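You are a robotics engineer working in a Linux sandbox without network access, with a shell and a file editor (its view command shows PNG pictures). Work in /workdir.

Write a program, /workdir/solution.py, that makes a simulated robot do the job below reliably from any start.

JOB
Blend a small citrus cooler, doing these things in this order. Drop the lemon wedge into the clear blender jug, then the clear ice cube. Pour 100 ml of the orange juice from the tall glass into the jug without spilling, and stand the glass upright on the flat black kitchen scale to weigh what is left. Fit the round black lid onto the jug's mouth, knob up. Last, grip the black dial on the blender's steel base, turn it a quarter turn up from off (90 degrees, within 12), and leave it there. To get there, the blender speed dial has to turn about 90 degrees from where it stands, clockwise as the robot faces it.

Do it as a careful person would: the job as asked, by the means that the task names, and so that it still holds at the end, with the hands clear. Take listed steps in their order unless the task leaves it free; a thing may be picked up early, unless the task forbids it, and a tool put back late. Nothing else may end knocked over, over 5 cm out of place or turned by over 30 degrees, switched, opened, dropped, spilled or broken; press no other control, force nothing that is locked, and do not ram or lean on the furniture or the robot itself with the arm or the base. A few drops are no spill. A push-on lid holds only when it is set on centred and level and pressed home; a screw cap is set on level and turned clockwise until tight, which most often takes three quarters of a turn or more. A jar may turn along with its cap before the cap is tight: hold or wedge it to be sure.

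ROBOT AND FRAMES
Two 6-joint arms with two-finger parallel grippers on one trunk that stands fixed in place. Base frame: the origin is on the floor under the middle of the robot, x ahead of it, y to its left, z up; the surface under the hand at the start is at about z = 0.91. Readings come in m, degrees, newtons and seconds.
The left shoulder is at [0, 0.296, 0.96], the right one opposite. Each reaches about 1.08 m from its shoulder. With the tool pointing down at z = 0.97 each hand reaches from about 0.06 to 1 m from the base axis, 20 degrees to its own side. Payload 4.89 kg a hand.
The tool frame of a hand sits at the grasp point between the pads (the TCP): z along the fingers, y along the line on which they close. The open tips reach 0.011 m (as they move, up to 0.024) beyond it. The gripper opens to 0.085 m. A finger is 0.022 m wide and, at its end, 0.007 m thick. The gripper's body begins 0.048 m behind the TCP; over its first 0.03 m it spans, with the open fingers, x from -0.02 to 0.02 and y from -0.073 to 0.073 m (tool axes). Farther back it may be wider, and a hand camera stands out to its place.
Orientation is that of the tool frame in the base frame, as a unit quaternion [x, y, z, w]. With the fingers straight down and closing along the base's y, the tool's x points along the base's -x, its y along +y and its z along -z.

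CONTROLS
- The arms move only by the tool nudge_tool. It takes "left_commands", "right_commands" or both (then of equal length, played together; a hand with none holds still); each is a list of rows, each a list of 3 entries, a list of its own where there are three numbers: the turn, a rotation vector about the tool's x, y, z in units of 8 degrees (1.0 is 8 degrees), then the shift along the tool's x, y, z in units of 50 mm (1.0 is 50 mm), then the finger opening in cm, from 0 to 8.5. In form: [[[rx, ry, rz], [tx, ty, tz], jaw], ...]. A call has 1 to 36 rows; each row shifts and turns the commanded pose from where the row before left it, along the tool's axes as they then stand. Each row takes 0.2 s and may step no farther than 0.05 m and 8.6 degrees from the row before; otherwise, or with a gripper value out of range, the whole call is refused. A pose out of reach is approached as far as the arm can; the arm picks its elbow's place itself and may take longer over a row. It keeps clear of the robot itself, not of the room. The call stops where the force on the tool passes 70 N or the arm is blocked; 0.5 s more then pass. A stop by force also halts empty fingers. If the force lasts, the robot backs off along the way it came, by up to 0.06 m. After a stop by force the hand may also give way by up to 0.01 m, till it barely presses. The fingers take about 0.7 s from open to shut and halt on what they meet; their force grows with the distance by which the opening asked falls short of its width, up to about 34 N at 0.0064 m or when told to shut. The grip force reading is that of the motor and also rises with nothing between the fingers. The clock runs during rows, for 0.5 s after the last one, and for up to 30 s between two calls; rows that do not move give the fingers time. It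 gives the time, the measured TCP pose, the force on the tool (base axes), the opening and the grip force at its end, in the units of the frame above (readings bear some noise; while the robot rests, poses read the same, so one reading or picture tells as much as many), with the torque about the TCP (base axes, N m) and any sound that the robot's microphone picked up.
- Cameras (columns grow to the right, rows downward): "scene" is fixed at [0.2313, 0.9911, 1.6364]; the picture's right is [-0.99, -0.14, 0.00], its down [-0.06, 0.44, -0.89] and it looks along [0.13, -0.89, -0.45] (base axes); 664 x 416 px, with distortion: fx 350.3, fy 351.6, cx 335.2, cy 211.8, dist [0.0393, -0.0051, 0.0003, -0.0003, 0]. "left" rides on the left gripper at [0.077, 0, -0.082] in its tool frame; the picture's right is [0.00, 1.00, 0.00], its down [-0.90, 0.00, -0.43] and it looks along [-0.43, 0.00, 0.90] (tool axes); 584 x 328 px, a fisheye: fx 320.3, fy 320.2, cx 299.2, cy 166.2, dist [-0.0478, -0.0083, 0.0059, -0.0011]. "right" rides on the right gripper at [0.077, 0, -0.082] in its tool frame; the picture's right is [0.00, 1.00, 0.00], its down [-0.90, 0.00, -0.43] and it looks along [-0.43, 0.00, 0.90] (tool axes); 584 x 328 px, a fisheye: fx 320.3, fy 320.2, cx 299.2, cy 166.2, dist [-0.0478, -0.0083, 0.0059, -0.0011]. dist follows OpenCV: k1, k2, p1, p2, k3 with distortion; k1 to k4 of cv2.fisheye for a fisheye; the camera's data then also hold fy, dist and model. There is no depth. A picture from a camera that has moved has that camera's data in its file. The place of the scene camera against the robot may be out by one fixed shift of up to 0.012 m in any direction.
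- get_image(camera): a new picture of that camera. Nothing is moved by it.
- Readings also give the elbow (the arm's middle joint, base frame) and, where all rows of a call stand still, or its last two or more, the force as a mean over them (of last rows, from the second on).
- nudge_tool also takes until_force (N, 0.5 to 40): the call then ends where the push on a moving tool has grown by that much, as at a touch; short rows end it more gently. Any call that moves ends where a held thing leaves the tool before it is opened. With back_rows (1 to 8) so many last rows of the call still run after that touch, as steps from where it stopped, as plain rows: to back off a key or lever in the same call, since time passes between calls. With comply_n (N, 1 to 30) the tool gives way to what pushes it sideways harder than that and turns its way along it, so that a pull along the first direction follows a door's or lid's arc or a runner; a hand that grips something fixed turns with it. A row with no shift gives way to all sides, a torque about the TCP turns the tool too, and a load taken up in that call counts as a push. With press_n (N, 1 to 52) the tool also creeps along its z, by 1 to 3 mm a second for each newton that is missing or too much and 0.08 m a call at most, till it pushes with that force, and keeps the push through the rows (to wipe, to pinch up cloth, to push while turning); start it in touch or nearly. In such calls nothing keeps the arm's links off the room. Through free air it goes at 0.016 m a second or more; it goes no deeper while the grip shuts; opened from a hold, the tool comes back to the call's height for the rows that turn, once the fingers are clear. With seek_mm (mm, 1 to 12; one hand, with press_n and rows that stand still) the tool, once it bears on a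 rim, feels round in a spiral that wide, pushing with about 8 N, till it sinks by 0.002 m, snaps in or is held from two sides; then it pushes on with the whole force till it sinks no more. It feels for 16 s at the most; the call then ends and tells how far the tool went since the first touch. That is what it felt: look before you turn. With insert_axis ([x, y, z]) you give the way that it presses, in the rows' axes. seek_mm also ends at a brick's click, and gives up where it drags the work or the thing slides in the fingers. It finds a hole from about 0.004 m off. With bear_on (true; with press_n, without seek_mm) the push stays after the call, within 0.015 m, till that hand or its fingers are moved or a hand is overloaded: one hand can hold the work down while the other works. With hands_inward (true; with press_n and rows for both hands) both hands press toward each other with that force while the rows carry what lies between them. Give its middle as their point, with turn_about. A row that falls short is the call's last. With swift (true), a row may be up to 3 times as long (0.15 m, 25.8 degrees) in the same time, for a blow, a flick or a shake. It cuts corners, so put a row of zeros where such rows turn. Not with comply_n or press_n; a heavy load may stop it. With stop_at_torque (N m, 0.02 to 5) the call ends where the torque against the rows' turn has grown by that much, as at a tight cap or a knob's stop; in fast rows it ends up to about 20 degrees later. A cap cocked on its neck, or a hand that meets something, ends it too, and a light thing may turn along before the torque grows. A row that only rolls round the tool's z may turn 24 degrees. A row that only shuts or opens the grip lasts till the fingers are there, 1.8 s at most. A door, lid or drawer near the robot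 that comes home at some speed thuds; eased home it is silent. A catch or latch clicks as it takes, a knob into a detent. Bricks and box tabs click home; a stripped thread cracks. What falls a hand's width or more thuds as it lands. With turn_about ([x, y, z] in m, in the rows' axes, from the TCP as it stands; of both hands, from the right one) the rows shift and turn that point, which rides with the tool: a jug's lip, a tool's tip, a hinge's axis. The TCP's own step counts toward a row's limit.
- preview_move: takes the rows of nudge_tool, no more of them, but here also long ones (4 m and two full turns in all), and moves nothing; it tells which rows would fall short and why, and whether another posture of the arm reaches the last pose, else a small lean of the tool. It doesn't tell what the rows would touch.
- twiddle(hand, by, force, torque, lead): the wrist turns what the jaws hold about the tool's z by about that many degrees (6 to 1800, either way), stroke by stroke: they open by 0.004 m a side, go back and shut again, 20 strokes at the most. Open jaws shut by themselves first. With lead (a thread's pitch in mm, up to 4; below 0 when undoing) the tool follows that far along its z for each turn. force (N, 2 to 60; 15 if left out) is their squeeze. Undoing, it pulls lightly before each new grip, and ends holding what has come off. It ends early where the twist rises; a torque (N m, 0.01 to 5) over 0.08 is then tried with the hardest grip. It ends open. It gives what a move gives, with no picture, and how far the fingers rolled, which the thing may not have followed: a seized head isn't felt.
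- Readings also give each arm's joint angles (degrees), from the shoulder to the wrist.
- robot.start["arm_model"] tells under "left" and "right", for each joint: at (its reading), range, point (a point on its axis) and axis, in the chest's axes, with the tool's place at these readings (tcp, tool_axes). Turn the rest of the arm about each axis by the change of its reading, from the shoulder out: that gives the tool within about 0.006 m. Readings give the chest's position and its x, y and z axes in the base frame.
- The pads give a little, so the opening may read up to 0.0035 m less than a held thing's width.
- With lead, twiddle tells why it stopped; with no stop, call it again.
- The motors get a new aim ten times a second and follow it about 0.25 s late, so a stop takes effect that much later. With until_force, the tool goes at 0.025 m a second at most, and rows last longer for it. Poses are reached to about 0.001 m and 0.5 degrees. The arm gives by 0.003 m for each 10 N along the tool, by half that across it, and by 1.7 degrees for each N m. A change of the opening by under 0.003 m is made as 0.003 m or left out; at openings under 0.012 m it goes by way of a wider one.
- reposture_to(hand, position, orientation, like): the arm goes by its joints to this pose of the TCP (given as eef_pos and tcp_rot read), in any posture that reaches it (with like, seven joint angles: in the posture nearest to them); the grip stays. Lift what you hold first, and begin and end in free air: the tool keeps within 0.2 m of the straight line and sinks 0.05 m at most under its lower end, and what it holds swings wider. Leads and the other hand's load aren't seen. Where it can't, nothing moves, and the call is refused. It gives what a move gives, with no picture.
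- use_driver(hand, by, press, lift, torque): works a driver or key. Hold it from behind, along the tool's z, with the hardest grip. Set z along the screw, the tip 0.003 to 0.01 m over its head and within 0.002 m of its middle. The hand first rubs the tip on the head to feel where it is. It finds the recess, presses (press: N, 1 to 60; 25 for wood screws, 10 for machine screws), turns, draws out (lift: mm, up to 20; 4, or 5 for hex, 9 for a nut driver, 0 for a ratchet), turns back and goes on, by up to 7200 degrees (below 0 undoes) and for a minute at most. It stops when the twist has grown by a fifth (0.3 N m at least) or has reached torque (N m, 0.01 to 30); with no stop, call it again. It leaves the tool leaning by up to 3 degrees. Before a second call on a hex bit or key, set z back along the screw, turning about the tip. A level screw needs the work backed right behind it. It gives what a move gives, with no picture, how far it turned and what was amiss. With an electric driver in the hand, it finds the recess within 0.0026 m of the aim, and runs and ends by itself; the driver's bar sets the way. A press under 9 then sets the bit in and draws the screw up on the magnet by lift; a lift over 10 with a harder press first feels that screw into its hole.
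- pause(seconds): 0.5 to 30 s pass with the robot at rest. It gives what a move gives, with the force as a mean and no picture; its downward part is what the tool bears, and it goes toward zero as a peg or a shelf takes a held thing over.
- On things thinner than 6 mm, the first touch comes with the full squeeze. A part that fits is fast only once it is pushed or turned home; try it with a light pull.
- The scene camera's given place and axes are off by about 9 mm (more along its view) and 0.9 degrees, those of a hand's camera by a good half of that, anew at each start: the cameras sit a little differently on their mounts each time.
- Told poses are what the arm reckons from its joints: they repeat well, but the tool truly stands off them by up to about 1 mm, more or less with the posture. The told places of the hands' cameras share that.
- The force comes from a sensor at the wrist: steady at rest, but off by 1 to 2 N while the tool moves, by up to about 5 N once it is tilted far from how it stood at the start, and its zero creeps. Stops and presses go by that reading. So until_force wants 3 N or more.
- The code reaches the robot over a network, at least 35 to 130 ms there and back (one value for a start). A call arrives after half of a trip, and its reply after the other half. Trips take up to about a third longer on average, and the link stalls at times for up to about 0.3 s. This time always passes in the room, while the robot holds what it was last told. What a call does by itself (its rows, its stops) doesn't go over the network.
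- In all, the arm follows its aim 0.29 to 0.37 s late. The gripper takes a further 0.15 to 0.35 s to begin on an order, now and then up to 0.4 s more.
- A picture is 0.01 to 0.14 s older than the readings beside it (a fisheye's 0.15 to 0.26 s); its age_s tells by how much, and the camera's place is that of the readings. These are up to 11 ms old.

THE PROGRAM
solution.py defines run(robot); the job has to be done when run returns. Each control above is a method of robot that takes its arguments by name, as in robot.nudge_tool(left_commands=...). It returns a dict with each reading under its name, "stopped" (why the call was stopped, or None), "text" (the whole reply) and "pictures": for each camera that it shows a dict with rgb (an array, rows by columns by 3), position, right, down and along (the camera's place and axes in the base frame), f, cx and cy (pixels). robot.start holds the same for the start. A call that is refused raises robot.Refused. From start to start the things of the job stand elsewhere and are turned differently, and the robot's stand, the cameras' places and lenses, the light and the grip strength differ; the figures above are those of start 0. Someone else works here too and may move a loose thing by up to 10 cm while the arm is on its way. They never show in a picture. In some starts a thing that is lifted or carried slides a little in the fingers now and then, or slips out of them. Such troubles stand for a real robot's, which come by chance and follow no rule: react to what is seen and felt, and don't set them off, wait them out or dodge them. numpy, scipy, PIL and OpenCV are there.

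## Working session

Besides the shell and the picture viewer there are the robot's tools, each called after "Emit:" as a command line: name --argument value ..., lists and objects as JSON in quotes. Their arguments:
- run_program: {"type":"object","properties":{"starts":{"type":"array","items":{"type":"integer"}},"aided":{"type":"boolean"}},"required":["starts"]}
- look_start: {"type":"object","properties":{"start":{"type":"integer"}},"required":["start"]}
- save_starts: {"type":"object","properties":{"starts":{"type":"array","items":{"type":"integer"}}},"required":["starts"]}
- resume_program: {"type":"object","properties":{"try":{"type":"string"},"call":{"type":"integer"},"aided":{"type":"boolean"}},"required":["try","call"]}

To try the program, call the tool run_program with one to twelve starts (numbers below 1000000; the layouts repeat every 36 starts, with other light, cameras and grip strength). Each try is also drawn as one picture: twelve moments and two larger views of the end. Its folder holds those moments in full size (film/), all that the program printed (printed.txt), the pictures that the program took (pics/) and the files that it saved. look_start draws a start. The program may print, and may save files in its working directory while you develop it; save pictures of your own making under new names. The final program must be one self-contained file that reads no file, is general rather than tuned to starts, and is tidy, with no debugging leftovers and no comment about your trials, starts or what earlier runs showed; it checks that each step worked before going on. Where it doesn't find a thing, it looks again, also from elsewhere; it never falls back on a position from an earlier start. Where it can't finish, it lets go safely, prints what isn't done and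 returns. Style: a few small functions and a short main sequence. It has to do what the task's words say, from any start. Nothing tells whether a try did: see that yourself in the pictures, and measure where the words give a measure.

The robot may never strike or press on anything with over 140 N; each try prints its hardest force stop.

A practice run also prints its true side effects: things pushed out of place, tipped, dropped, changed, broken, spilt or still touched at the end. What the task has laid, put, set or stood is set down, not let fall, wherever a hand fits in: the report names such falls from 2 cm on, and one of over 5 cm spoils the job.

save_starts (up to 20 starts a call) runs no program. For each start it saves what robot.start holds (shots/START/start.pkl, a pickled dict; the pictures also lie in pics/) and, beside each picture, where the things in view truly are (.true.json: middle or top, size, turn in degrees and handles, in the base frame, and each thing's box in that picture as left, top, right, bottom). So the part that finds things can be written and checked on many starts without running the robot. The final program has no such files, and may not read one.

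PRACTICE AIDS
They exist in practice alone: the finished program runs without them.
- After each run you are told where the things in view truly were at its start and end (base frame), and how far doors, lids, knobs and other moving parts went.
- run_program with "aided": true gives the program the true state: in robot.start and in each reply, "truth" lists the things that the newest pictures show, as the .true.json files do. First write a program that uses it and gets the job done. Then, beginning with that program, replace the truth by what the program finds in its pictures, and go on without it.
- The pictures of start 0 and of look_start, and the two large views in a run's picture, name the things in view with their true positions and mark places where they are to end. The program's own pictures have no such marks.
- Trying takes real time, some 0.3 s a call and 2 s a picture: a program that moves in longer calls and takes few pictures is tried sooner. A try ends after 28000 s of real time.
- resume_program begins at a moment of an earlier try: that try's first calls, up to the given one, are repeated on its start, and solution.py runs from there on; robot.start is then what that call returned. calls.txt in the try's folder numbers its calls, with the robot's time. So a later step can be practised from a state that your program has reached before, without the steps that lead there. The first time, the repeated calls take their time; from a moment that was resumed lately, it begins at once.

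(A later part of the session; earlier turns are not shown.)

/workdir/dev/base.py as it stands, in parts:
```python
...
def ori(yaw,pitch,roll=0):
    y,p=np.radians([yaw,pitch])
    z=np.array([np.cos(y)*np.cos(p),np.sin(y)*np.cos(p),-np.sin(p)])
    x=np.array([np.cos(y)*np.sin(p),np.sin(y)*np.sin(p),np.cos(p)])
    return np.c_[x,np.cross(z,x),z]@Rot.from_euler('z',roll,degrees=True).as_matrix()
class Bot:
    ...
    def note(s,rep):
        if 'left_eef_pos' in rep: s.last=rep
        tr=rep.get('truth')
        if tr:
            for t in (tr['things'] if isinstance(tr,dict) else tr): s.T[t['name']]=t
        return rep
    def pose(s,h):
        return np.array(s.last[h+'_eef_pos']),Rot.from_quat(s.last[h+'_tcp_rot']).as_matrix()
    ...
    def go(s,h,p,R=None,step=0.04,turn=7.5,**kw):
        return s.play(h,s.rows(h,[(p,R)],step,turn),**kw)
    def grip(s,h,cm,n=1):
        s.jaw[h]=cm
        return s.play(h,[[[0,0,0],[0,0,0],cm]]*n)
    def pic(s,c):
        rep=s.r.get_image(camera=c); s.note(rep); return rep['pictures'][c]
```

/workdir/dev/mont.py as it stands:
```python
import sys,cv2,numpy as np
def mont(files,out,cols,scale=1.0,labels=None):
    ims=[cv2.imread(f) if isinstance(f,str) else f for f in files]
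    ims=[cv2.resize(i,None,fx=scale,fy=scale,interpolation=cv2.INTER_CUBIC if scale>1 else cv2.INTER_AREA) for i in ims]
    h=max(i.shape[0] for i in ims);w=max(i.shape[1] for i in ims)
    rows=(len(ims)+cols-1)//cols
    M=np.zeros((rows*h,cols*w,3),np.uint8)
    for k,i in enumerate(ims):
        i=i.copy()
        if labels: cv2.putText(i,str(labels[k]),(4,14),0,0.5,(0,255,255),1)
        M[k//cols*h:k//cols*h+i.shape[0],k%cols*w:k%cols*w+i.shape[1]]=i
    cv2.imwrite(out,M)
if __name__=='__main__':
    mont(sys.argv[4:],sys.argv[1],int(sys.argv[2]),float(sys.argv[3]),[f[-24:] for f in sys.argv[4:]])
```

Emit:
resume_program --try "005_start5" --call 24 --aided true

```text
start 5: the program ran to its end; ended at 147 s after 52 calls; force stops 0; side effects: highball is still touched; picture: runs/006_start5/film.png
truly, at the start (base frame, m): lemon wedge middle [0.368, -0.086, 0.918]; blender jug middle [0.55, -0.005, 1.163], turned -90.0 degrees; ice cube middle [0.385, 0.11, 0.922], turned -62.0 degrees; tall glass middle [0.49, -0.15, 0.985], turned -90.0 degrees; kitchen scale pan top [0.546, -0.3, 0.928], turned -90.0 degrees; blender lid middle [0.454, 0.249, 0.929], turned 107.0 degrees; blender speed dial middle [0.457, 0.02, 0.995], turned to 0.0 degrees (shut 0.0, open 120.0)
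truly, at the end (base frame, m): lemon wedge middle [0.368, -0.086, 0.918]; blender jug middle [0.552, -0.005, 1.163], turned -91.0 degrees; ice cube middle [0.385, 0.11, 0.922], turned -62.0 degrees; tall glass middle [0.436, 0.099, 1.25], turned -35.0 degrees; kitchen scale pan top [0.546, -0.3, 0.928], turned -90.0 degrees; blender lid middle [0.454, 0.249, 0.929], turned 107.0 degrees; blender speed dial middle [0.457, 0.02, 0.995], turned to 0.0 degrees (shut 0.0, open 120.0); blender middle [0.55, 0.02, 0.985], turned -90.0 degrees; kettle lid middle [0.669, 0.435, 1.125], turned to -0.0 degrees (shut 0.0, open 82.0); kettle switch middle [0.571, 0.383, 0.948], turned to 0.0 degrees (shut 0.0, open 14.0)
truly, parts that move: blender speed dial turns from 0 (shut) to 120 (open) degrees: 0 at the start, 0 to 0 on the way, 0 at the end; kitchen scale tare button slides from 0 (shut) to 2 (open) mm: -0 at the start, -0 to -0 on the way, -0 at the end; kettle lid turns from 0 (shut) to 82 (open) degrees: -0 at the start, -0 to -0 on the way, -0 at the end; kettle switch turns from 0 (shut) to 14 (open) degrees: 0 at the start, 0 to 0 on the way, 0 at the end
, 1.303] F [-1.94, 1.61, 0.19] T [-0.66, 0.3, -0.25] gap 0.0624 q [28.9, -1.7, 0.0, 88.9, -2.8, -63.8, 64.8] []
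back
94.9 None p [0.451, 0.0891, 1.2857] F [-1.89, 1.56, 0.8] T [-0.73, 0.4, -0.25] gap 0.0624 q [31.4, -2.0, 0.0, 91.8, -0.3, -66.5, 40.1] []
tilt 69 69.12645437242843
100.8 None p [0.4661, 0.0794, 1.3069] F [-2.34, 1.89, 0.57] T [-0.71, 0.33, -0.36] gap 0.0624 q [29.0, -1.6, 0.0, 88.4, -3.1, -63.8, 69.1] []
102.4 None p [0.4661, 0.0794, 1.3069] F [-2.3, 1.87, 0.63] T [-0.69, 0.32, -0.35] gap 0.0624 q [29.0, -1.6, 0.0, 88.4, -3.1, -63.8, 69.1] []
104.0 None p [0.4661, 0.0794, 1.3069] F [-2.28, 1.92, 0.64] T [-0.7, 0.32, -0.35] gap 0.0624 q [29.0, -1.6, 0.0, 88.4, -3.1, -63.8, 69.1] []
back
110.4 None p [0.4516, 0.0888, 1.2852] F [-1.43, 1.46, 1.0] T [-0.7, 0.37, -0.15] gap 0.0624 q [31.6, -2.0, 0.0, 91.9, -0.2, -67.1, 39.8] []
tilt 72 72.16660186323853
116.3 None p [0.4659, 0.0787, 1.3084] F [-1.79, 2.07, 0.58] T [-0.66, 0.33, -0.3] gap 0.0624 q [28.9, -1.7, 0.0, 88.3, -3.4, -64.0, 72.1] []
117.9 None p [0.4659, 0.0787, 1.3084] F [-1.77, 2.05, 0.65] T [-0.65, 0.31, -0.28] gap 0.0624 q [28.9, -1.7, 0.0, 88.3, -3.4, -64.0, 72.1] []
119.5 None p [0.4659, 0.0787, 1.3084] F [-1.77, 2.08, 0.73] T [-0.64, 0.32, -0.3] gap 0.0624 q [28.9, -1.7, 0.0, 88.3, -3.4, -64.0, 72.1] []
back
125.4 None p [0.4516, 0.0889, 1.2854] F [-2.12, 1.74, 1.38] T [-0.71, 0.39, -0.28] gap 0.0624 q [31.2, -1.9, 0.0, 91.7, -0.3, -65.9, 40.2] []
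tilt 75 75.1289940066071
131.5 None p [0.4662, 0.0781, 1.3106] F [-2.27, 2.42, 1.31] T [-0.68, 0.34, -0.41] gap 0.0624 q [28.8, -1.7, 0.0, 88.0, -3.6, -63.9, 75.1] []
133.1 None p [0.4662, 0.0781, 1.3106] F [-2.28, 2.48, 1.36] T [-0.68, 0.34, -0.39] gap 0.0624 q [28.8, -1.7, 0.0, 88.0, -3.6, -63.9, 75.1] []
134.7 None p [0.4662, 0.0781, 1.3106] F [-2.3, 2.51, 1.39] T [-0.71, 0.36, -0.42] gap 0.0624 q [28.8, -1.7, 0.0, 88.0, -3.6, -63.9, 75.1] []
back
140.8 None p [0.4518, 0.0888, 1.2852] F [-2.21, 1.64, 1.72] T [-0.7, 0.4, -0.29] gap 0.0624 q [31.2, -1.9, 0.0, 91.7, -0.5, -66.1, 39.9] []
147.0 None p [0.4369, 0.0992, 1.2645] F [-2.11, 1.79, 1.75] T [-0.66, 0.46, -0.3] gap 0.0624 q [33.9, -2.0, 0.0, 95.0, 2.9, -69.1, 0.1] []
{'name': 'tall glass', 'centre': [0.436, 0.099, 1.25], 'size': [0.064, 0.062, 0.15], 'yaw': -35.0, 'tilt': 0, 'foot_top_z': [1.175, 1.326]} {'name': 'blender jug', 'centre': [0.552, -0.005, 1.163], 'size': [0.19, 0.136, 0.205], 'yaw': -91.0, 'tilt': 0, 'foot_top_z': [1.06, 1.265], 'handles': [[0.551, -0.088, 1.187]]}
```

```bash
cd /workdir; cat runs/006_start5/printed.txt | cut -c1-170; ls -la --time-style=full-iso runs/006_start5/pics/*.png runs/006_start5/ runs/005_start5/pics/*.png | cut -c30-; python3 dev/mont.py dev/v.png 3 1.0 $(ls runs/006_start5/pics/*.png | tail -9)
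```

```text
53.5 None p [0.3807, -0.1001, 1.2702] F [-1.9, 1.7, 0.8] T [-0.66, 0.46, -0.28] gap 0.0624 q [-4.1, -30.6, 0.0, 114.1, -6.5, -30.6, 0.0] []
56.4 None p [0.4368, 0.0999, 1.265] F [-2.3, 1.0, 0.7] T [-0.67, 0.46, -0.27] gap 0.0624 q [34.1, -2.0, 0.0, 95.1, 3.2, -69.3, 0.5] []
60.0 None p [0.437, 0.0996, 1.2652] F [-2.33, 1.07, 0.55] T [-0.66, 0.46, -0.29] gap 0.0624 q [34.0, -2.0, 0.0, 95.1, 3.2, -69.3, 0.5] []
66.5 None p [0.4523, 0.0889, 1.2851] F [-2.05, 2.4, 0.66] T [-0.72, 0.39, -0.32] gap 0.0624 q [31.3, -1.9, 0.0, 91.9, 0.1, -66.5, 39.8] []
tilt 60 60.12675278505788
71.8 None p [0.4658, 0.0793, 1.3003] F [-2.38, 1.61, 0.17] T [-0.69, 0.32, -0.3] gap 0.0624 q [29.0, -1.6, 0.0, 89.2, -2.6, -63.9, 60.0] []
73.3 None p [0.4658, 0.0793, 1.3003] F [-2.37, 1.61, 0.19] T [-0.69, 0.33, -0.33] gap 0.0624 q [29.0, -1.6, 0.0, 89.2, -2.6, -63.9, 60.0] []
74.9 None p [0.4658, 0.0793, 1.3003] F [-2.38, 1.62, 0.19] T [-0.67, 0.31, -0.34] gap 0.0624 q [29.0, -1.6, 0.0, 89.2, -2.6, -63.9, 60.0] []
back
80.2 None p [0.4514, 0.0888, 1.2845] F [-1.94, 1.78, 1.21] T [-0.77, 0.42, -0.29] gap 0.0624 q [31.3, -2.0, 0.0, 91.9, -0.2, -66.3, 40.2] []
tilt 65 64.89876618212355
85.9 None p [0.4654, 0.0791, 1.303] F [-1.93, 1.64, 0.2] T [-0.66, 0.3, -0.28] gap 0.0624 q [28.9, -1.7, 0.0, 88.9, -2.8, -63.8, 64.8] []
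87.5 None p [0.4654, 0.0791, 1.303] F [-1.94, 1.63, 0.2] T [-0.67, 0.31, -0.3] gap 0.0624 q [28.9, -1.7, 0.0, 88.9, -2.8, -63.8, 64.8] []
89.1 None p [0.4654, 0.0791, 1.303] F [-1.94, 1.61, 0.19] T [-0.66, 0.3, -0.25] gap 0.0624 q [28.9, -1.7, 0.0, 88.9, -2.8, -63.8, 64.8] []
back
94.9 None p [0.451, 0.0891, 1.2857] F [-1.89, 1.56, 0.8] T [-0.73, 0.4, -0.25] gap 0.0624 q [31.4, -2.0, 0.0, 91.8, -0.3, -66.5, 40.1] []
tilt 69 69.12645437242843
100.8 None p [0.4661, 0.0794, 1.3069] F [-2.34, 1.89, 0.57] T [-0.71, 0.33, -0.36] gap 0.0624 q [29.0, -1.6, 0.0, 88.4, -3.1, -63.8, 69.1] []
102.4 None p [0.4661, 0.0794, 1.3069] F [-2.3, 1.87, 0.63] T [-0.69, 0.32, -0.35] gap 0.0624 q [29.0, -1.6, 0.0, 88.4, -3.1, -63.8, 69.1] []
104.0 None p [0.4661, 0.0794, 1.3069] F [-2.28, 1.92, 0.64] T [-0.7, 0.32, -0.35] gap 0.0624 q [29.0, -1.6, 0.0, 88.4, -3.1, -63.8, 69.1] []
back
110.4 None p [0.4516, 0.0888, 1.2852] F [-1.43, 1.46, 1.0] T [-0.7, 0.37, -0.15] gap 0.0624 q [31.6, -2.0, 0.0, 91.9, -0.2, -67.1, 39.8] []
tilt 72 72.16660186323853
116.3 None p [0.4659, 0.0787, 1.3084] F [-1.79, 2.07, 0.58] T [-0.66, 0.33, -0.3] gap 0.0624 q [28.9, -1.7, 0.0, 88.3, -3.4, -64.0, 72.1] []
117.9 None p [0.4659, 0.0787, 1.3084] F [-1.77, 2.05, 0.65] T [-0.65, 0.31, -0.28] gap 0.0624 q [28.9, -1.7, 0.0, 88.3, -3.4, -64.0, 72.1] []
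119.5 None p [0.4659, 0.0787, 1.3084] F [-1.77, 2.08, 0.73] T [-0.64, 0.32, -0.3] gap 0.0624 q [28.9, -1.7, 0.0, 88.3, -3.4, -64.0, 72.1] []
back
125.4 None p [0.4516, 0.0889, 1.2854] F [-2.12, 1.74, 1.38] T [-0.71, 0.39, -0.28] gap 0.0624 q [31.2, -1.9, 0.0, 91.7, -0.3, -65.9, 40.2] []
tilt 75 75.1289940066071
131.5 None p [0.4662, 0.0781, 1.3106] F [-2.27, 2.42, 1.31] T [-0.68, 0.34, -0.41] gap 0.0624 q [28.8, -1.7, 0.0, 88.0, -3.6, -63.9, 75.1] []
133.1 None p [0.4662, 0.0781, 1.3106] F [-2.28, 2.48, 1.36] T [-0.68, 0.34, -0.39] gap 0.0624 q [28.8, -1.7, 0.0, 88.0, -3.6, -63.9, 75.1] []
134.7 None p [0.4662, 0.0781, 1.3106] F [-2.3, 2.51, 1.39] T [-0.71, 0.36, -0.42] gap 0.0624 q [28.8, -1.7, 0.0, 88.0, -3.6, -63.9, 75.1] []
back
140.8 None p [0.4518, 0.0888, 1.2852] F [-2.21, 1.64, 1.72] T [-0.7, 0.4, -0.29] gap 0.0624 q [31.2, -1.9, 0.0, 91.7, -0.5, -66.1, 39.9] []
147.0 None p [0.4369, 0.0992, 1.2645] F [-2.11, 1.79, 1.75] T [-0.66, 0.46, -0.3] gap 0.0624 q [33.9, -2.0, 0.0, 95.0, 2.9, -69.1, 0.1] []
{'name': 'tall glass', 'centre': [0.436, 0.099, 1.25], 'size': [0.064, 0.062, 0.15], 'yaw': -35.0, 'tilt': 0, 'foot_top_z': [1.175, 1.326]} {'name': 'blender jug', 'centr
78 1970-01-01 00:00:00.000000000 +0000 runs/005_start5/pics/000_left.png
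82 1970-01-01 00:00:00.000000000 +0000 runs/005_start5/pics/000_right.png
64 1970-01-01 00:00:00.000000000 +0000 runs/005_start5/pics/000_scene.png
14 1970-01-01 00:00:00.000000000 +0000 runs/005_start5/pics/006_right.png
18 1970-01-01 00:00:00.000000000 +0000 runs/005_start5/pics/008_right.png
18 1970-01-01 00:00:00.000000000 +0000 runs/005_start5/pics/010_right.png
53 1970-01-01 00:00:00.000000000 +0000 runs/005_start5/pics/013_right.png
55 1970-01-01 00:00:00.000000000 +0000 runs/005_start5/pics/018_right.png
03 1970-01-01 00:00:00.000000000 +0000 runs/005_start5/pics/025_right.png
09 1970-01-01 00:00:00.000000000 +0000 runs/005_start5/pics/031_right.png
27 1970-01-01 00:00:00.000000000 +0000 runs/005_start5/pics/032_scene.png
30 1970-01-01 00:00:00.000000000 +0000 runs/005_start5/pics/033_left.png
65 1970-01-01 00:00:00.000000000 +0000 runs/006_start5/pics/038_right.png
09 1970-01-01 00:00:00.000000000 +0000 runs/006_start5/pics/045_right.png
08 1970-01-01 00:00:00.000000000 +0000 runs/006_start5/pics/055_right.png
29 1970-01-01 00:00:00.000000000 +0000 runs/006_start5/pics/065_right.png
38 1970-01-01 00:00:00.000000000 +0000 runs/006_start5/pics/070_left.png
11 1970-01-01 00:00:00.000000000 +0000 runs/006_start5/pics/071_scene.png
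78 1970-01-01 00:00:00.000000000 +0000 runs/006_start5/pics/077_right.png
01 1970-01-01 00:00:00.000000000 +0000 runs/006_start5/pics/087_right.png
05 1970-01-01 00:00:00.000000000 +0000 runs/006_start5/pics/097_right.png



096 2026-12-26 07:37:23.220189469 +0000 .
096 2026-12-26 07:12:32.868126608 +0000 ..
447 1970-01-01 00:00:00.000000000 +0000 calls.txt
096 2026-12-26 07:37:23.168189467 +0000 film
627 1970-01-01 00:00:00.000000000 +0000 film.png
096 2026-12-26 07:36:08.903483794 +0000 pics
975 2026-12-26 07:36:08.908186334 +0000 printed.txt
586 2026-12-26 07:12:32.875999303 +0000 solution.py
```

View /workdir/dev/v.png

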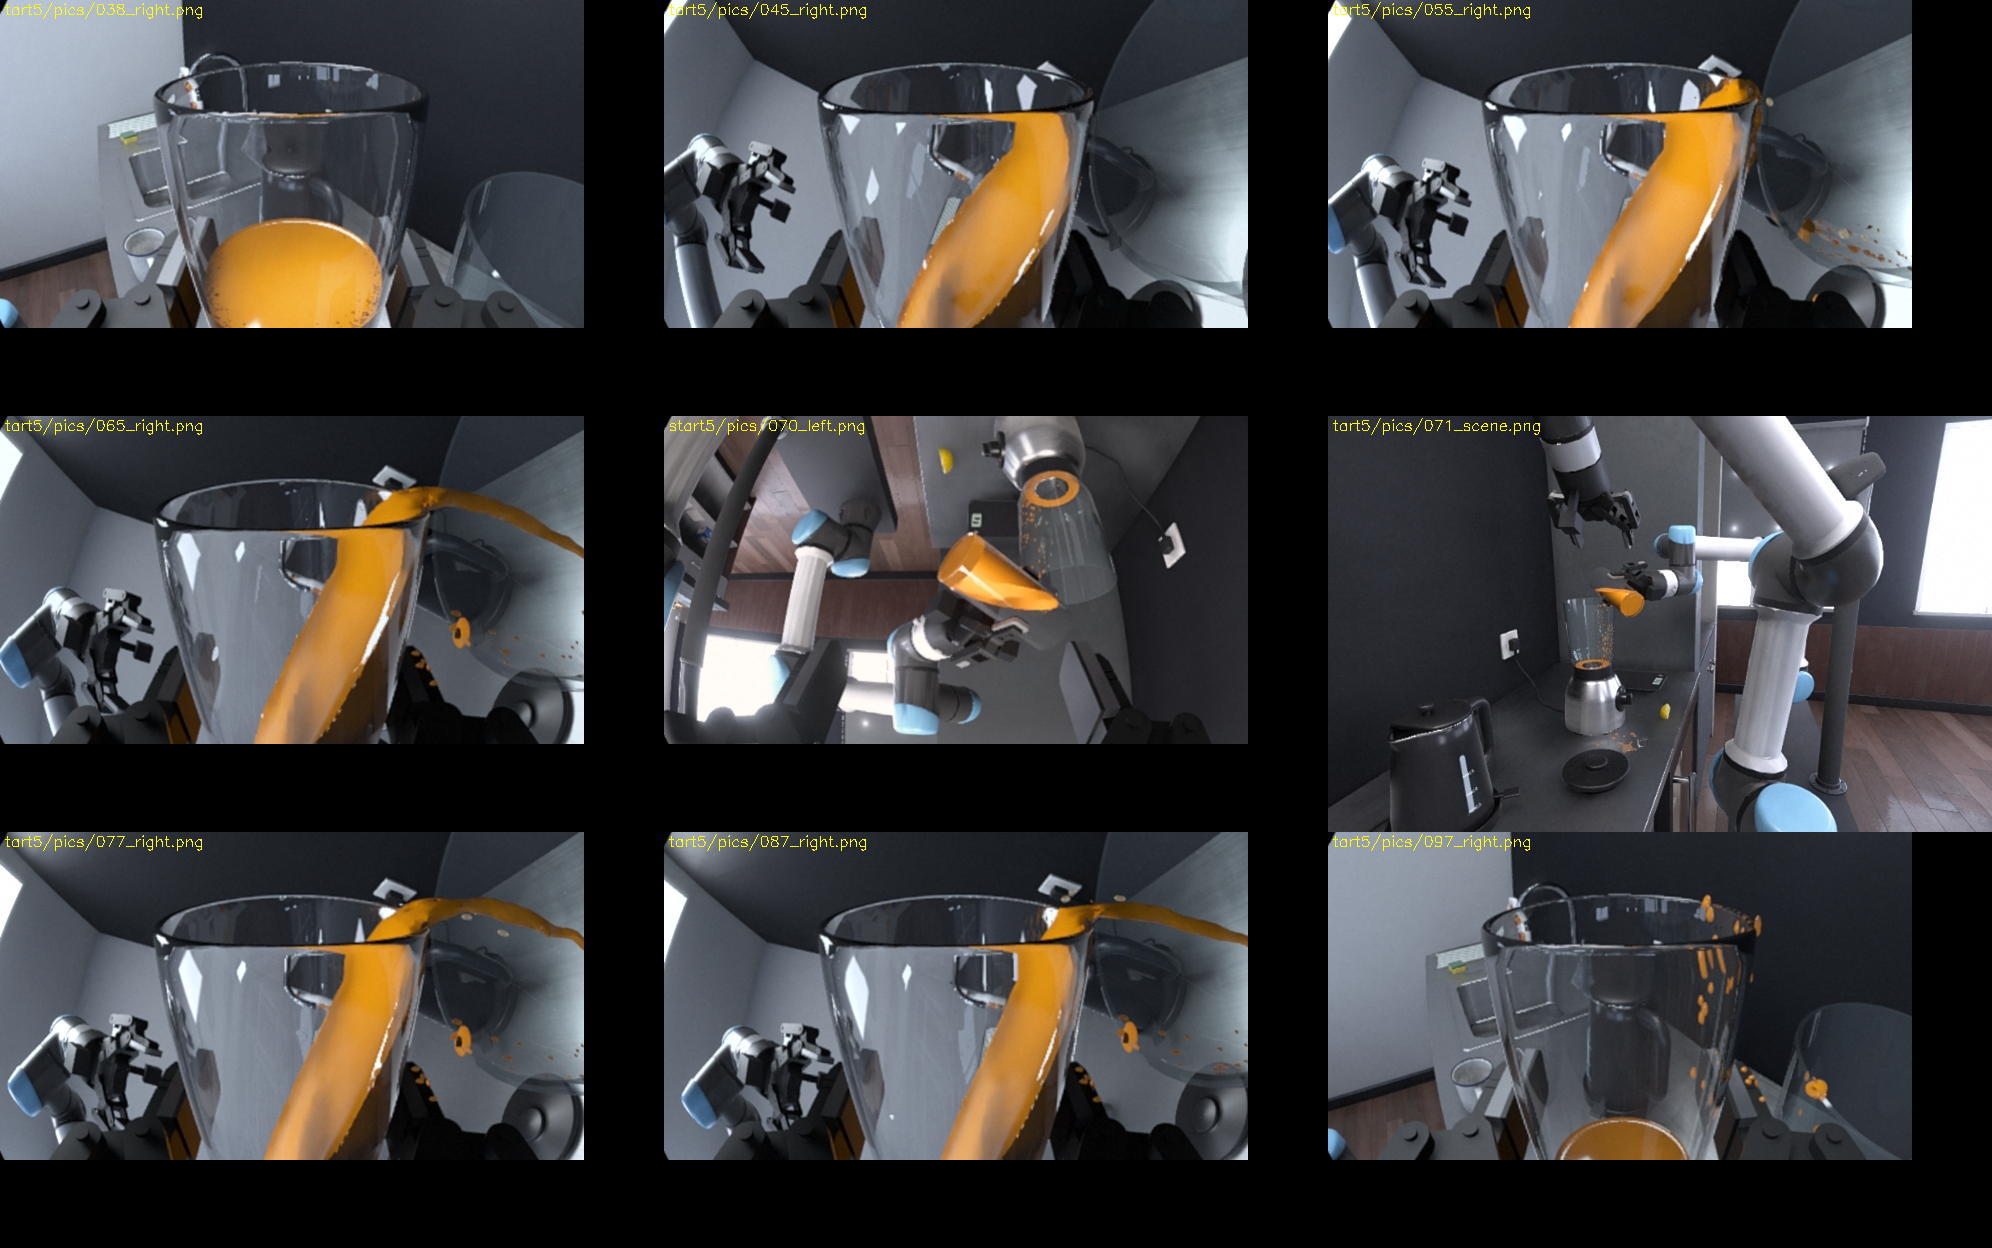

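```bash
cd /workdir; for r in 004_start5 005_start5 006_start5; do stat -c '%n %y %z' runs/$r/solution.py runs/$r/printed.txt runs/$r/film; done; stat -c '%n %z' runs/006_start5/pics/*.png runs/005_start5/pics/*.png; stat -c '%n %y' shots/0 shots/19 shots/20 shots/35
python3 -c "
import cv2,numpy as np
a=cv2.imread('runs/006_start5/pics/038_right.png')[130:,400:];b=cv2.imread('runs/006_start5/pics/097_right.png')[130:,400:]
c=cv2.imread('runs/006_start5/pics/071_scene.png')[150:380,200:400]
f=lambda i:cv2.resize(cv2.convertScaleAbs(i,alpha=1.8),(640,690),interpolation=cv2.INTER_CUBIC)
cv2.imwrite('dev/v.png',np.hstack([f(a),f(b),f(c)]))"
```

```text
runs/004_start5/solution.py 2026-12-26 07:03:08.126663743 +0000 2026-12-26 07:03:08.126663743 +0000
runs/004_start5/printed.txt 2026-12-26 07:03:48.452459106 +0000 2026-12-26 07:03:48.452459106 +0000
runs/004_start5/film 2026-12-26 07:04:01.624105045 +0000 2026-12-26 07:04:01.624105045 +0000
runs/005_start5/solution.py 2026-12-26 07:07:00.090052546 +0000 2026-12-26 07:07:00.090052546 +0000
runs/005_start5/printed.txt 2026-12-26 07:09:22.320118571 +0000 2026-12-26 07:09:22.320118571 +0000
runs/005_start5/film 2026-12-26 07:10:10.912120621 +0000 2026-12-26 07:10:10.912120621 +0000
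runs/006_start5/solution.py 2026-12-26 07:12:32.875999303 +0000 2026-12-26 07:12:32.875999303 +0000
runs/006_start5/printed.txt 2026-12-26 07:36:08.908186334 +0000 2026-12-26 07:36:08.908186334 +0000
runs/006_start5/film 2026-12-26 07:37:23.168189467 +0000 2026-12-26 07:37:23.168189467 +0000
runs/006_start5/pics/038_right.png 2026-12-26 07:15:21.593910469 +0000
runs/006_start5/pics/045_right.png 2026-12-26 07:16:37.388232031 +0000
runs/006_start5/pics/055_right.png 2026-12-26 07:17:30.504062203 +0000
runs/006_start5/pics/065_right.png 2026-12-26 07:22:20.966044147 +0000
runs/006_start5/pics/070_left.png 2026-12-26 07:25:11.274690351 +0000
runs/006_start5/pics/071_scene.png 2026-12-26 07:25:16.387309808 +0000
runs/006_start5/pics/077_right.png 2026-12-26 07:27:40.464683580 +0000
runs/006_start5/pics/087_right.png 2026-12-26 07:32:47.694268668 +0000
runs/006_start5/pics/097_right.png 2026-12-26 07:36:08.903483794 +0000
runs/005_start5/pics/000_left.png 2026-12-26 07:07:00.424763225 +0000
runs/005_start5/pics/000_right.png 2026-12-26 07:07:00.424462835 +0000
runs/005_start5/pics/000_scene.png 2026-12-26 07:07:00.424128345 +0000
runs/005_start5/pics/006_right.png 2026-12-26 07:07:25.863279220 +0000
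runs/005_start5/pics/008_right.png 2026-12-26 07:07:30.788165143 +0000
runs/005_start5/pics/010_right.png 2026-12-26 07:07:35.062426930 +0000
runs/005_start5/pics/013_right.png 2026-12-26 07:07:40.188538706 +0000
runs/005_start5/pics/018_right.png 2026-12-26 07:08:02.978906977 +0000
runs/005_start5/pics/025_right.png 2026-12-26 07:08:41.860645738 +0000
runs/005_start5/pics/031_right.png 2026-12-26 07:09:18.765431284 +0000
runs/005_start5/pics/032_scene.png 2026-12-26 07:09:20.353731920 +0000
runs/005_start5/pics/033_left.png 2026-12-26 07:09:22.317082414 +0000
shots/0 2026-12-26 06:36:01.160034166 +0000
shots/19 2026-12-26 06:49:38.060068621 +0000
shots/20 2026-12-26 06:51:12.256072594 +0000
shots/35 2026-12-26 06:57:33.244088664 +0000
```

View /workdir/dev/v.png

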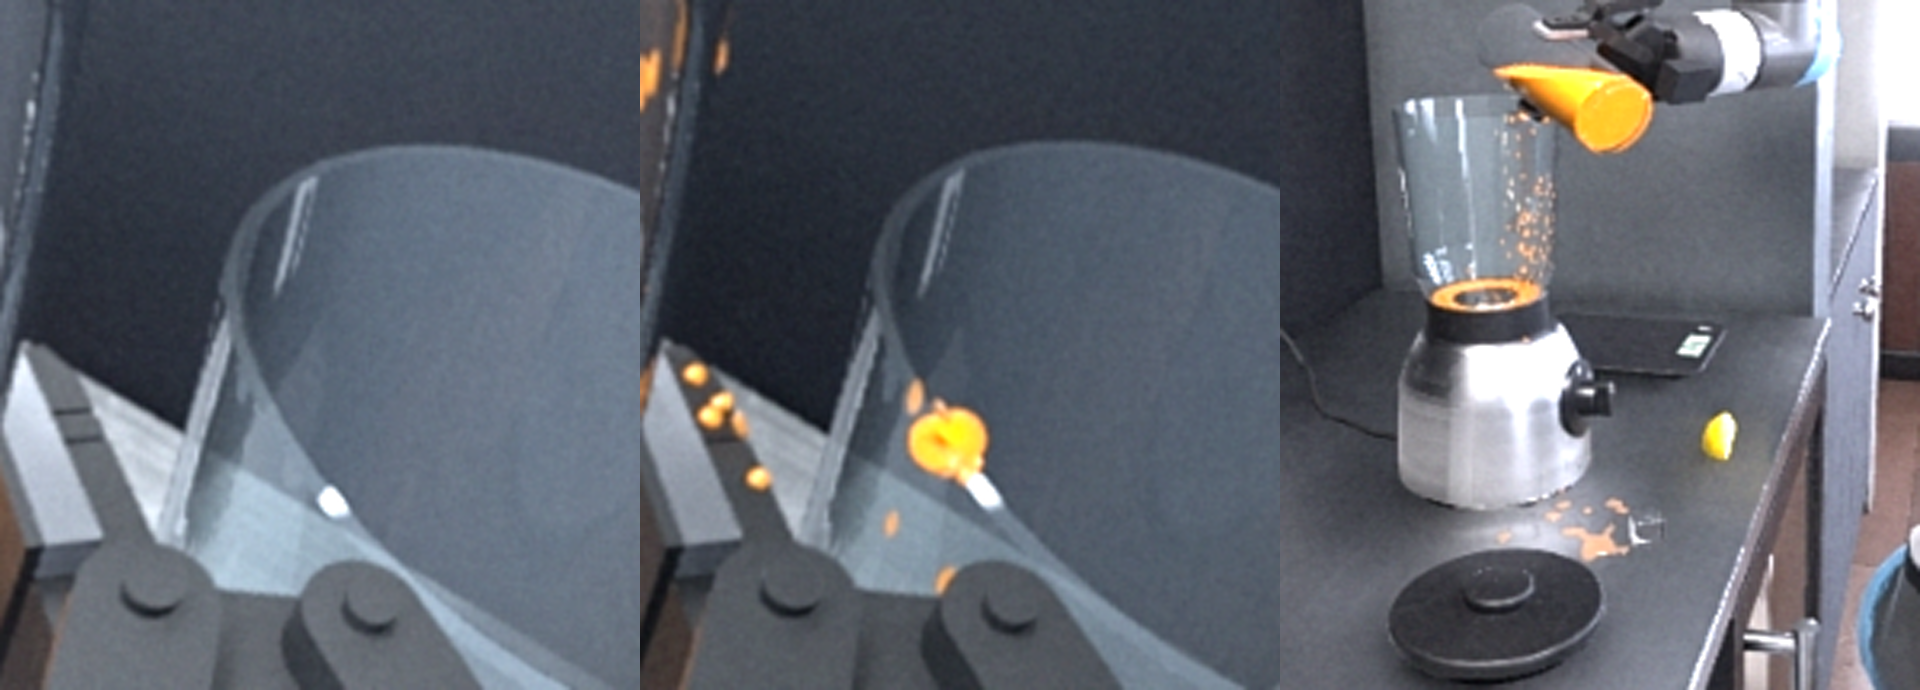

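```bash
cd /workdir; cat > dev/e4.py <<'E'
def brief(rep,h='left',tag=''):
    print(tag,rep['t'],rep['stopped'],'p',rep[h+'_eef_pos'],'F',rep.get(h+'_mean force',rep[h+'_wrist_force']),'T',rep[h+'_ft_torque'],'gap',rep[h+'_finger_gap'],'q',rep[h+'_joint angles'],[l for l in rep['text'].split('\n') if not l.startswith(('left_','right_','chest','t:','left joints','right joints'))])
def run(robot):
    b=Bot(robot)
    d=np.array(b.T['blender speed dial']['centre']); B=d[:2]+[0.093,0]
    L=np.array(b.T['blender lid']['centre'])
    b.go('right',[0.25,-0.25,1.3],ori(0,90,180))
    b.note(robot.reposture_to(hand='right',position=[0.33,-0.2,1.25],orientation=Rot.from_matrix(ori(0,0)).as_quat().tolist(),like=[45,-10,0,110,10,-135,0]))
    # jug views
    R=ori(-25,75,180)
    b.go('left',[B[0]-0.1,B[1]+0.05,1.38],R); b.pic('left')
    b.go('left',[B[0],B[1],1.33],R); b.pic('left')
    b.go('left',[L[0],L[1],1.33],R)
    b.go('left',[L[0],L[1],1.06],R); b.pic('left')
    b.go('left',[L[0],L[1],0.98],R); brief(b.grip('left',6.5)); b.pic('left')
    brief(b.go('left',[L[0],L[1],0.93],R,until_force=5),tag='touch')
    p=b.pose('left')[0]
    brief(b.go('left',p+[0,0,0.003],R),tag='up')
    brief(b.grip('left',0),tag='grip'); b.pic('left'); print(b.T['blender lid'])
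    brief(b.go('left',p+[0,0,0.1],R),tag='lift'); b.pic('left');print(b.T['blender lid'])
    b.go('left',[L[0],L[1],1.34],R)
    b.go('right',[B[0]-0.16,B[1]-0.1,1.21],ori(30,-10))
    brief(b.go('left',[B[0],B[1],1.335],R),tag='over'); b.pic('left'); b.pic('right');print(b.T['blender lid'],b.T['blender jug'])
    brief(b.go('left',[B[0],B[1],1.27],R,until_force=4),tag='touch'); b.pic('right');print(b.T['blender lid'],b.T['blender jug'])
    for k in range(3):
        brief(b.go('left',[B[0],B[1],1.27],R,step=0.002,until_force=8),tag='more'); b.pic('right');print(b.T['blender lid'],b.T['blender jug'])
    b.pic('left')
    brief(b.grip('left',7),tag='open')
    b.go('left',b.pose('left')[0]+[0,0,0.04],R); b.pic('left'); b.pic('right'); print(b.T['blender lid'],b.T['blender jug'])
    b.go('left',[0.35,0.3,1.35],R)
    # dial
    R=ori(0,3.4)
    b.go('right',[d[0]-0.12,d[1]-0.05,1.15],R)
    b.go('right',[d[0]-0.10,d[1],1.0],R); b.pic('right')
    b.grip('right',4.0)
    b.go('right',[d[0]-0.04,d[1],0.997],R); b.pic('right')
    brief(b.go('right',[d[0]+0.02,d[1],0.994],R,until_force=4),'right','touch'); b.pic('right')
    p=b.pose('right')[0]
    b.go('right',p-R[:,2]*0.006,R)
    brief(b.grip('right',0),'right','grip'); b.pic('right')
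    p=b.pose('right')[0]
    for a in [30,60,90]:
        brief(b.go('right',p,ori(0,3.4,a),turn=5),'right','turn'); b.pic('right'); print(b.T['blender speed dial'])
    brief(b.grip('right',4),'right','open')
    b.go('right',p-R[:,2]*0.06,None); b.pic('right')
    b.go('right',[d[0]-0.10,d[1],1.0],R); b.pic('right'); print(b.T['blender speed dial'])
E
cat dev/base.py dev/e4.py > solution.py
```

```text
(no output)
```

Emit:
run_program --starts '[3]' --aided true

```text
start 3: the program ran to its end; ended at 68 s after 59 calls; force stops 0; side effects: none; picture: runs/007_start3/film.png
truly, at the start (base frame, m): lemon wedge middle [0.503, -0.026, 0.918]; blender jug middle [0.65, -0.005, 1.163], turned -90.0 degrees; ice cube middle [0.504, 0.072, 0.922], turned -116.0 degrees; tall glass middle [0.59, -0.15, 0.985], turned -90.0 degrees; kitchen scale pan top [0.646, -0.3, 0.928], turned -90.0 degrees; blender lid middle [0.509, 0.247, 0.929], turned -138.0 degrees; blender speed dial middle [0.557, 0.02, 0.995], turned to 0.0 degrees (shut 0.0, open 120.0)
truly, at the end (base frame, m): lemon wedge middle [0.503, -0.026, 0.918]; blender jug middle [0.65, -0.005, 1.163], turned -90.0 degrees; ice cube middle [0.504, 0.072, 0.922], turned -116.0 degrees; tall glass middle [0.59, -0.15, 0.985], turned -90.0 degrees; kitchen scale pan top [0.646, -0.3, 0.928], turned -90.0 degrees; blender lid middle [0.65, 0.02, 1.272], turned -138.0 degrees; blender speed dial middle [0.557, 0.021, 0.995], turned to 90.6 degrees (shut 0.0, open 120.0); blender middle [0.65, 0.02, 0.985], turned -90.0 degrees; kitchen scale middle [0.628, -0.3, 0.919], turned -90.0 degrees; kitchen scale tare button middle [0.542, -0.355, 0.929], slid to -0.0 (shut 0.0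, open 0.002); kettle switch middle [0.672, 0.382, 0.948], turned to 0.0 degrees (shut 0.0, open 14.0); blender cord middle [0.88, -0.081, 0.949]
truly, parts that move: blender speed dial turns from 0 (shut) to 120 (open) degrees: 0 at the start, 0 to 90.6 on the way, 90.6 at the end; kitchen scale tare button slides from 0 (shut) to 2 (open) mm: -0 at the start, -0 to -0 on the way, -0 at the end; kettle lid turns from 0 (shut) to 82 (open) degrees: -0 at the start, -0 to -0 on the way, -0 at the end; kettle switch turns from 0 (shut) to 14 (open) degrees: 0 at the start, 0 to 0 on the way, 0 at the end; top sink unit drawer slides from 0 (shut) to 475 (open) mm: 0 at the start, 0 to 0 on the way, 0 at the end; second sink unit drawer slides from 0 (shut) to 475 (open) mm: 0 at the start, 0 to 0 on the way, 0 at the end; blender drive turns from 0 (shut) to 180 (open) degrees: 0 at the start, 0 to 0 on the way, 0 at the end
'yaw': -138.0, 'tilt': 0, 'foot_top_z': [1.253, 1.292], 'handles': [[0.65, 0.02, 1.286]]} {'name': 'blender jug', 'centre': [0.65, -0.005, 1.163], 'size': [0.19, 0.136, 0.205], 'yaw': -90.0, 'tilt': 0, 'foot_top_z': [1.06, 1.265], 'handles': [[0.65, -0.088, 1.187]]}
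STOP stopped in row 2 (right hand): the force on the tool changed by as much as was asked; the commanded pose now lies on the row's line, as far along as the tool got
touch 52.4 stopped in row 2 (right hand): the force on the tool changed by as much as was asked; the commanded pose now lies on the row's line, as far along as the tool got p [0.5517, 0.0203, 0.9955] F [-1.7, 1.0, 1.1] T [-0.01, 0.2, -0.11] gap 0.04 q [45.1, 25.4, 0.0, 101.3, 32.1, -135.1, 3.2] ["stopped in row 2 (right hand): the force on the tool changed by as much as was asked; the commanded pose now lies on the row's line, as far along as the tool got"]
grip 54.7 None p [0.5454, 0.0198, 0.9953] F [-0.68, -1.32, 1.14] T [0.02, 0.25, 0.41] gap 0.0336 q [45.6, 25.2, 0.0, 101.8, 32.2, -135.8, 3.3] []
turn 56.9 None p [0.5453, 0.0199, 0.9954] F [-4.3, -1.9, 1.4] T [0.02, -0.13, 0.3] gap 0.0336 q [45.6, 25.0, 0.0, 101.8, 31.7, -135.4, 33.6] []
{'name': 'blender speed dial', 'centre': [0.557, 0.021, 0.995], 'handles': [[0.558, 0.021, 0.995]], 'moves': 'turns', 'axis': [1.0, -0.01, -0.06], 'pivot': [0.569, 0.02, 0.994], 'now': 30.8, 'shut_open': [0.0, 120.0]}
turn 58.9 None p [0.545, 0.0201, 0.9952] F [-4.1, -2.2, 1.3] T [0.0, 0.27, -0.05] gap 0.0336 q [45.6, 25.1, 0.0, 101.9, 32.1, -135.5, 63.6] ['heard: click']
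{'name': 'blender speed dial', 'centre': [0.557, 0.021, 0.995], 'handles': [[0.558, 0.021, 0.995]], 'moves': 'turns', 'axis': [1.0, -0.01, -0.06], 'pivot': [0.569, 0.021, 0.994], 'now': 60.9, 'shut_open': [0.0, 120.0]}
turn 60.9 None p [0.5446, 0.02, 0.9948] F [-4.3, 2.1, 1.0] T [0.0, 0.28, -0.18] gap 0.0336 q [45.6, 25.0, 0.0, 102.2, 32.6, -135.3, 93.0] []
{'name': 'blender speed dial', 'centre': [0.557, 0.021, 0.995], 'handles': [[0.558, 0.021, 0.995]], 'moves': 'turns', 'axis': [1.0, -0.01, -0.06], 'pivot': [0.569, 0.021, 0.994], 'now': 90.6, 'shut_open': [0.0, 120.0]}
open 63.2 None p [0.5445, 0.02, 0.9948] F [-0.94, 0.5, 0.89] T [0.0, 0.23, -0.09] gap 0.04 q [45.6, 25.0, 0.0, 102.1, 32.4, -135.4, 93.1] []
{'name': 'blender speed dial', 'centre': [0.557, 0.021, 0.995], 'handles': [[0.558, 0.021, 0.995]], 'moves': 'turns', 'axis': [1.0, -0.01, -0.06], 'pivot': [0.569, 0.021, 0.994], 'now': 90.6, 'shut_open': [0.0, 120.0]}
```

```bash
cd /workdir; r=$(ls -d runs/* | tail -1); sed -e "s/'size': \[[^]]*\], //g" -e "s/'handles': \[\[[^]]*\]\]//g" $r/printed.txt | cut -c1-330;  python3 dev/mont.py dev/v.png 3 1.0 $(ls $r/pics/*.png | tail -n +4 | head -15); python3 dev/mont.py dev/v2.png 3 1.0 $(ls $r/pics/*.png | tail -n 9)
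```

```text
 17.8 None p [0.5088, 0.2471, 0.9799] F [-0.23, -0.51, 0.7] T [0.09, 0.03, -0.01] gap 0.0653 q [1.9, -5.6, 0.0, 125.1, 133.3, 84.3, -22.3] []
STOP stopped in row 2 (left hand): the force on the tool changed by as much as was asked; the commanded pose now lies on the row's line, as far along as the tool got
touch 19.9 stopped in row 2 (left hand): the force on the tool changed by as much as was asked; the commanded pose now lies on the row's line, as far along as the tool got p [0.5093, 0.2468, 0.9545] F [0.1, 0.4, 1.7] T [-0.07, -0.02, -0.02] gap 0.0653 q [1.9, -3.3, 0.0, 127.4, 137.9, 84.2, -22.4] ["stopped in row 2 (left hand): 
up 20.8 None p [0.5089, 0.2471, 0.9574] F [-0.3, -0.3, -0.2] T [0.03, -0.04, -0.02] gap 0.0653 q [1.6, -3.8, 0.0, 127.4, 137.7, 83.7, -22.5] []
grip 23.0 None p [0.5089, 0.247, 0.9578] F [-0.44, -0.1, 1.53] T [0.03, -0.08, -0.03] gap 0.0515 q [1.7, -3.8, 0.0, 127.4, 137.8, 83.9, -22.5] []
{'name': 'blender lid', 'centre': [0.509, 0.247, 0.929], 'yaw': -138.0, 'tilt': 0, 'foot_top_z': [0.91, 0.949], }
lift 24.4 None p [0.5091, 0.2468, 1.0541] F [-0.3, 0.3, -1.3] T [-0.06, -0.05, -0.04] gap 0.0515 q [1.9, -10.1, 0.0, 116.9, 120.4, 84.1, -22.3] []
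{'name': 'blender lid', 'centre': [0.509, 0.247, 1.026], 'yaw': -138.0, 'tilt': 1, 'foot_top_z': [1.005, 1.046], }
over 30.8 None p [0.6498, 0.0202, 1.3351] F [0.0, 0.0, 0.0] T [0.0, 0.04, -0.02] gap 0.0515 q [23.1, 30.0, 0.0, 26.8, 71.8, 89.5, -1.7] []
{'name': 'blender lid', 'centre': [0.65, 0.02, 1.306], 'yaw': -138.0, 'tilt': 0, 'foot_top_z': [1.286, 1.326], } {'name': 'blender jug', 'centre': [0.65, -0.005, 1.163], 'yaw': -90.0, 'tilt': 0, 'foot_top_z': [1.06, 1.265], }
STOP stopped in row 2 (left hand): the force on the tool changed by as much as was asked; the commanded pose now lies on the row's line, as far along as the tool got
touch 33.4 stopped in row 2 (left hand): the force on the tool changed by as much as was asked; the commanded pose now lies on the row's line, as far along as the tool got p [0.6509, 0.0199, 1.3008] F [-0.4, -0.5, 0.7] T [0.05, -0.09, 0.03] gap 0.0515 q [23.1, 25.9, 0.0, 39.0, 80.1, 89.5, -1.6] ["stopped in row 2 (left hand): th
{'name': 'blender lid', 'centre': [0.651, 0.02, 1.272], 'yaw': -138.0, 'tilt': 0, 'foot_top_z': [1.253, 1.292], } {'name': 'blender jug', 'centre': [0.65, -0.005, 1.163], 'yaw': -90.0, 'tilt': 0, 'foot_top_z': [1.06, 1.265], }
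STOP stopped in row 4 (left hand): the force on the tool changed by as much as was asked; the commanded pose now lies on the row's line, as far along as the tool got
more 34.8 stopped in row 4 (left hand): the force on the tool changed by as much as was asked; the commanded pose now lies on the row's line, as far along as the tool got p [0.6505, 0.0204, 1.3008] F [0.1, -0.6, 0.9] T [-0.01, -0.1, 0.01] gap 0.0515 q [23.1, 25.8, 0.0, 39.3, 80.2, 89.5, -1.7] ["stopped in row 4 (left hand): the 
{'name': 'blender lid', 'centre': [0.651, 0.02, 1.272], 'yaw': -138.0, 'tilt': 0, 'foot_top_z': [1.253, 1.292], } {'name': 'blender jug', 'centre': [0.65, -0.005, 1.163], 'yaw': -90.0, 'tilt': 0, 'foot_top_z': [1.06, 1.265], }
STOP stopped in row 4 (left hand): the force on the tool changed by as much as was asked; the commanded pose now lies on the row's line, as far along as the tool got
more 36.2 stopped in row 4 (left hand): the force on the tool changed by as much as was asked; the commanded pose now lies on the row's line, as far along as the tool got p [0.6501, 0.0204, 1.3007] F [-0.4, -0.1, 1.3] T [0.02, -0.04, 0.0] gap 0.0515 q [23.1, 25.6, 0.0, 39.5, 80.3, 89.4, -1.7] ["stopped in row 4 (left hand): the 
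{'name': 'blender lid', 'centre': [0.65, 0.02, 1.272], 'yaw': -138.0, 'tilt': 0, 'foot_top_z': [1.253, 1.292], } {'name': 'blender jug', 'centre': [0.65, -0.005, 1.163], 'yaw': -90.0, 'tilt': 0, 'foot_top_z': [1.06, 1.265], }
STOP stopped in row 4 (left hand): the force on the tool changed by as much as was asked; the commanded pose now lies on the row's line, as far along as the tool got
more 37.8 stopped in row 4 (left hand): the force on the tool changed by as much as was asked; the commanded pose now lies on the row's line, as far along as the tool got p [0.6499, 0.0204, 1.3007] F [0.1, 0.2, 0.5] T [-0.01, 0.09, -0.03] gap 0.0515 q [23.1, 25.5, 0.0, 39.7, 80.5, 89.4, -1.7] ["stopped in row 4 (left hand): the 
{'name': 'blender lid', 'centre': [0.65, 0.02, 1.272], 'yaw': -138.0, 'tilt': 0, 'foot_top_z': [1.253, 1.292], } {'name': 'blender jug', 'centre': [0.65, -0.005, 1.163], 'yaw': -90.0, 'tilt': 0, 'foot_top_z': [1.06, 1.265], }
open 39.6 None p [0.6499, 0.0203, 1.3008] F [0.05, -0.4, 0.53] T [0.08, -0.02, 0.0] gap 0.0704 q [23.2, 26.0, 0.0, 38.8, 79.7, 89.8, -1.6] []
{'name': 'blender lid', 'centre': [0.65, 0.02, 1.272], 'yaw': -138.0, 'tilt': 0, 'foot_top_z': [1.253, 1.292], } {'name': 'blender jug', 'centre': [0.65, -0.005, 1.163], 'yaw': -90.0, 'tilt': 0, 'foot_top_z': [1.06, 1.265], }
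STOP stopped in row 2 (right hand): the force on the tool changed by as much as was asked; the commanded pose now lies on the row's line, as far along as the tool got
touch 52.4 stopped in row 2 (right hand): the force on the tool changed by as much as was asked; the commanded pose now lies on the row's line, as far along as the tool got p [0.5517, 0.0203, 0.9955] F [-1.7, 1.0, 1.1] T [-0.01, 0.2, -0.11] gap 0.04 q [45.1, 25.4, 0.0, 101.3, 32.1, -135.1, 3.2] ["stopped in row 2 (right hand): t
grip 54.7 None p [0.5454, 0.0198, 0.9953] F [-0.68, -1.32, 1.14] T [0.02, 0.25, 0.41] gap 0.0336 q [45.6, 25.2, 0.0, 101.8, 32.2, -135.8, 3.3] []
turn 56.9 None p [0.5453, 0.0199, 0.9954] F [-4.3, -1.9, 1.4] T [0.02, -0.13, 0.3] gap 0.0336 q [45.6, 25.0, 0.0, 101.8, 31.7, -135.4, 33.6] []
{'name': 'blender speed dial', 'centre': [0.557, 0.021, 0.995], , 'moves': 'turns', 'axis': [1.0, -0.01, -0.06], 'pivot': [0.569, 0.02, 0.994], 'now': 30.8, 'shut_open': [0.0, 120.0]}
turn 58.9 None p [0.545, 0.0201, 0.9952] F [-4.1, -2.2, 1.3] T [0.0, 0.27, -0.05] gap 0.0336 q [45.6, 25.1, 0.0, 101.9, 32.1, -135.5, 63.6] ['heard: click']
{'name': 'blender speed dial', 'centre': [0.557, 0.021, 0.995], , 'moves': 'turns', 'axis': [1.0, -0.01, -0.06], 'pivot': [0.569, 0.021, 0.994], 'now': 60.9, 'shut_open': [0.0, 120.0]}
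turn 60.9 None p [0.5446, 0.02, 0.9948] F [-4.3, 2.1, 1.0] T [0.0, 0.28, -0.18] gap 0.0336 q [45.6, 25.0, 0.0, 102.2, 32.6, -135.3, 93.0] []
{'name': 'blender speed dial', 'centre': [0.557, 0.021, 0.995], , 'moves': 'turns', 'axis': [1.0, -0.01, -0.06], 'pivot': [0.569, 0.021, 0.994], 'now': 90.6, 'shut_open': [0.0, 120.0]}
open 63.2 None p [0.5445, 0.02, 0.9948] F [-0.94, 0.5, 0.89] T [0.0, 0.23, -0.09] gap 0.04 q [45.6, 25.0, 0.0, 102.1, 32.4, -135.4, 93.1] []
{'name': 'blender speed dial', 'centre': [0.557, 0.021, 0.995], , 'moves': 'turns', 'axis': [1.0, -0.01, -0.06], 'pivot': [0.569, 0.021, 0.994], 'now': 90.6, 'shut_open': [0.0, 120.0]}
```

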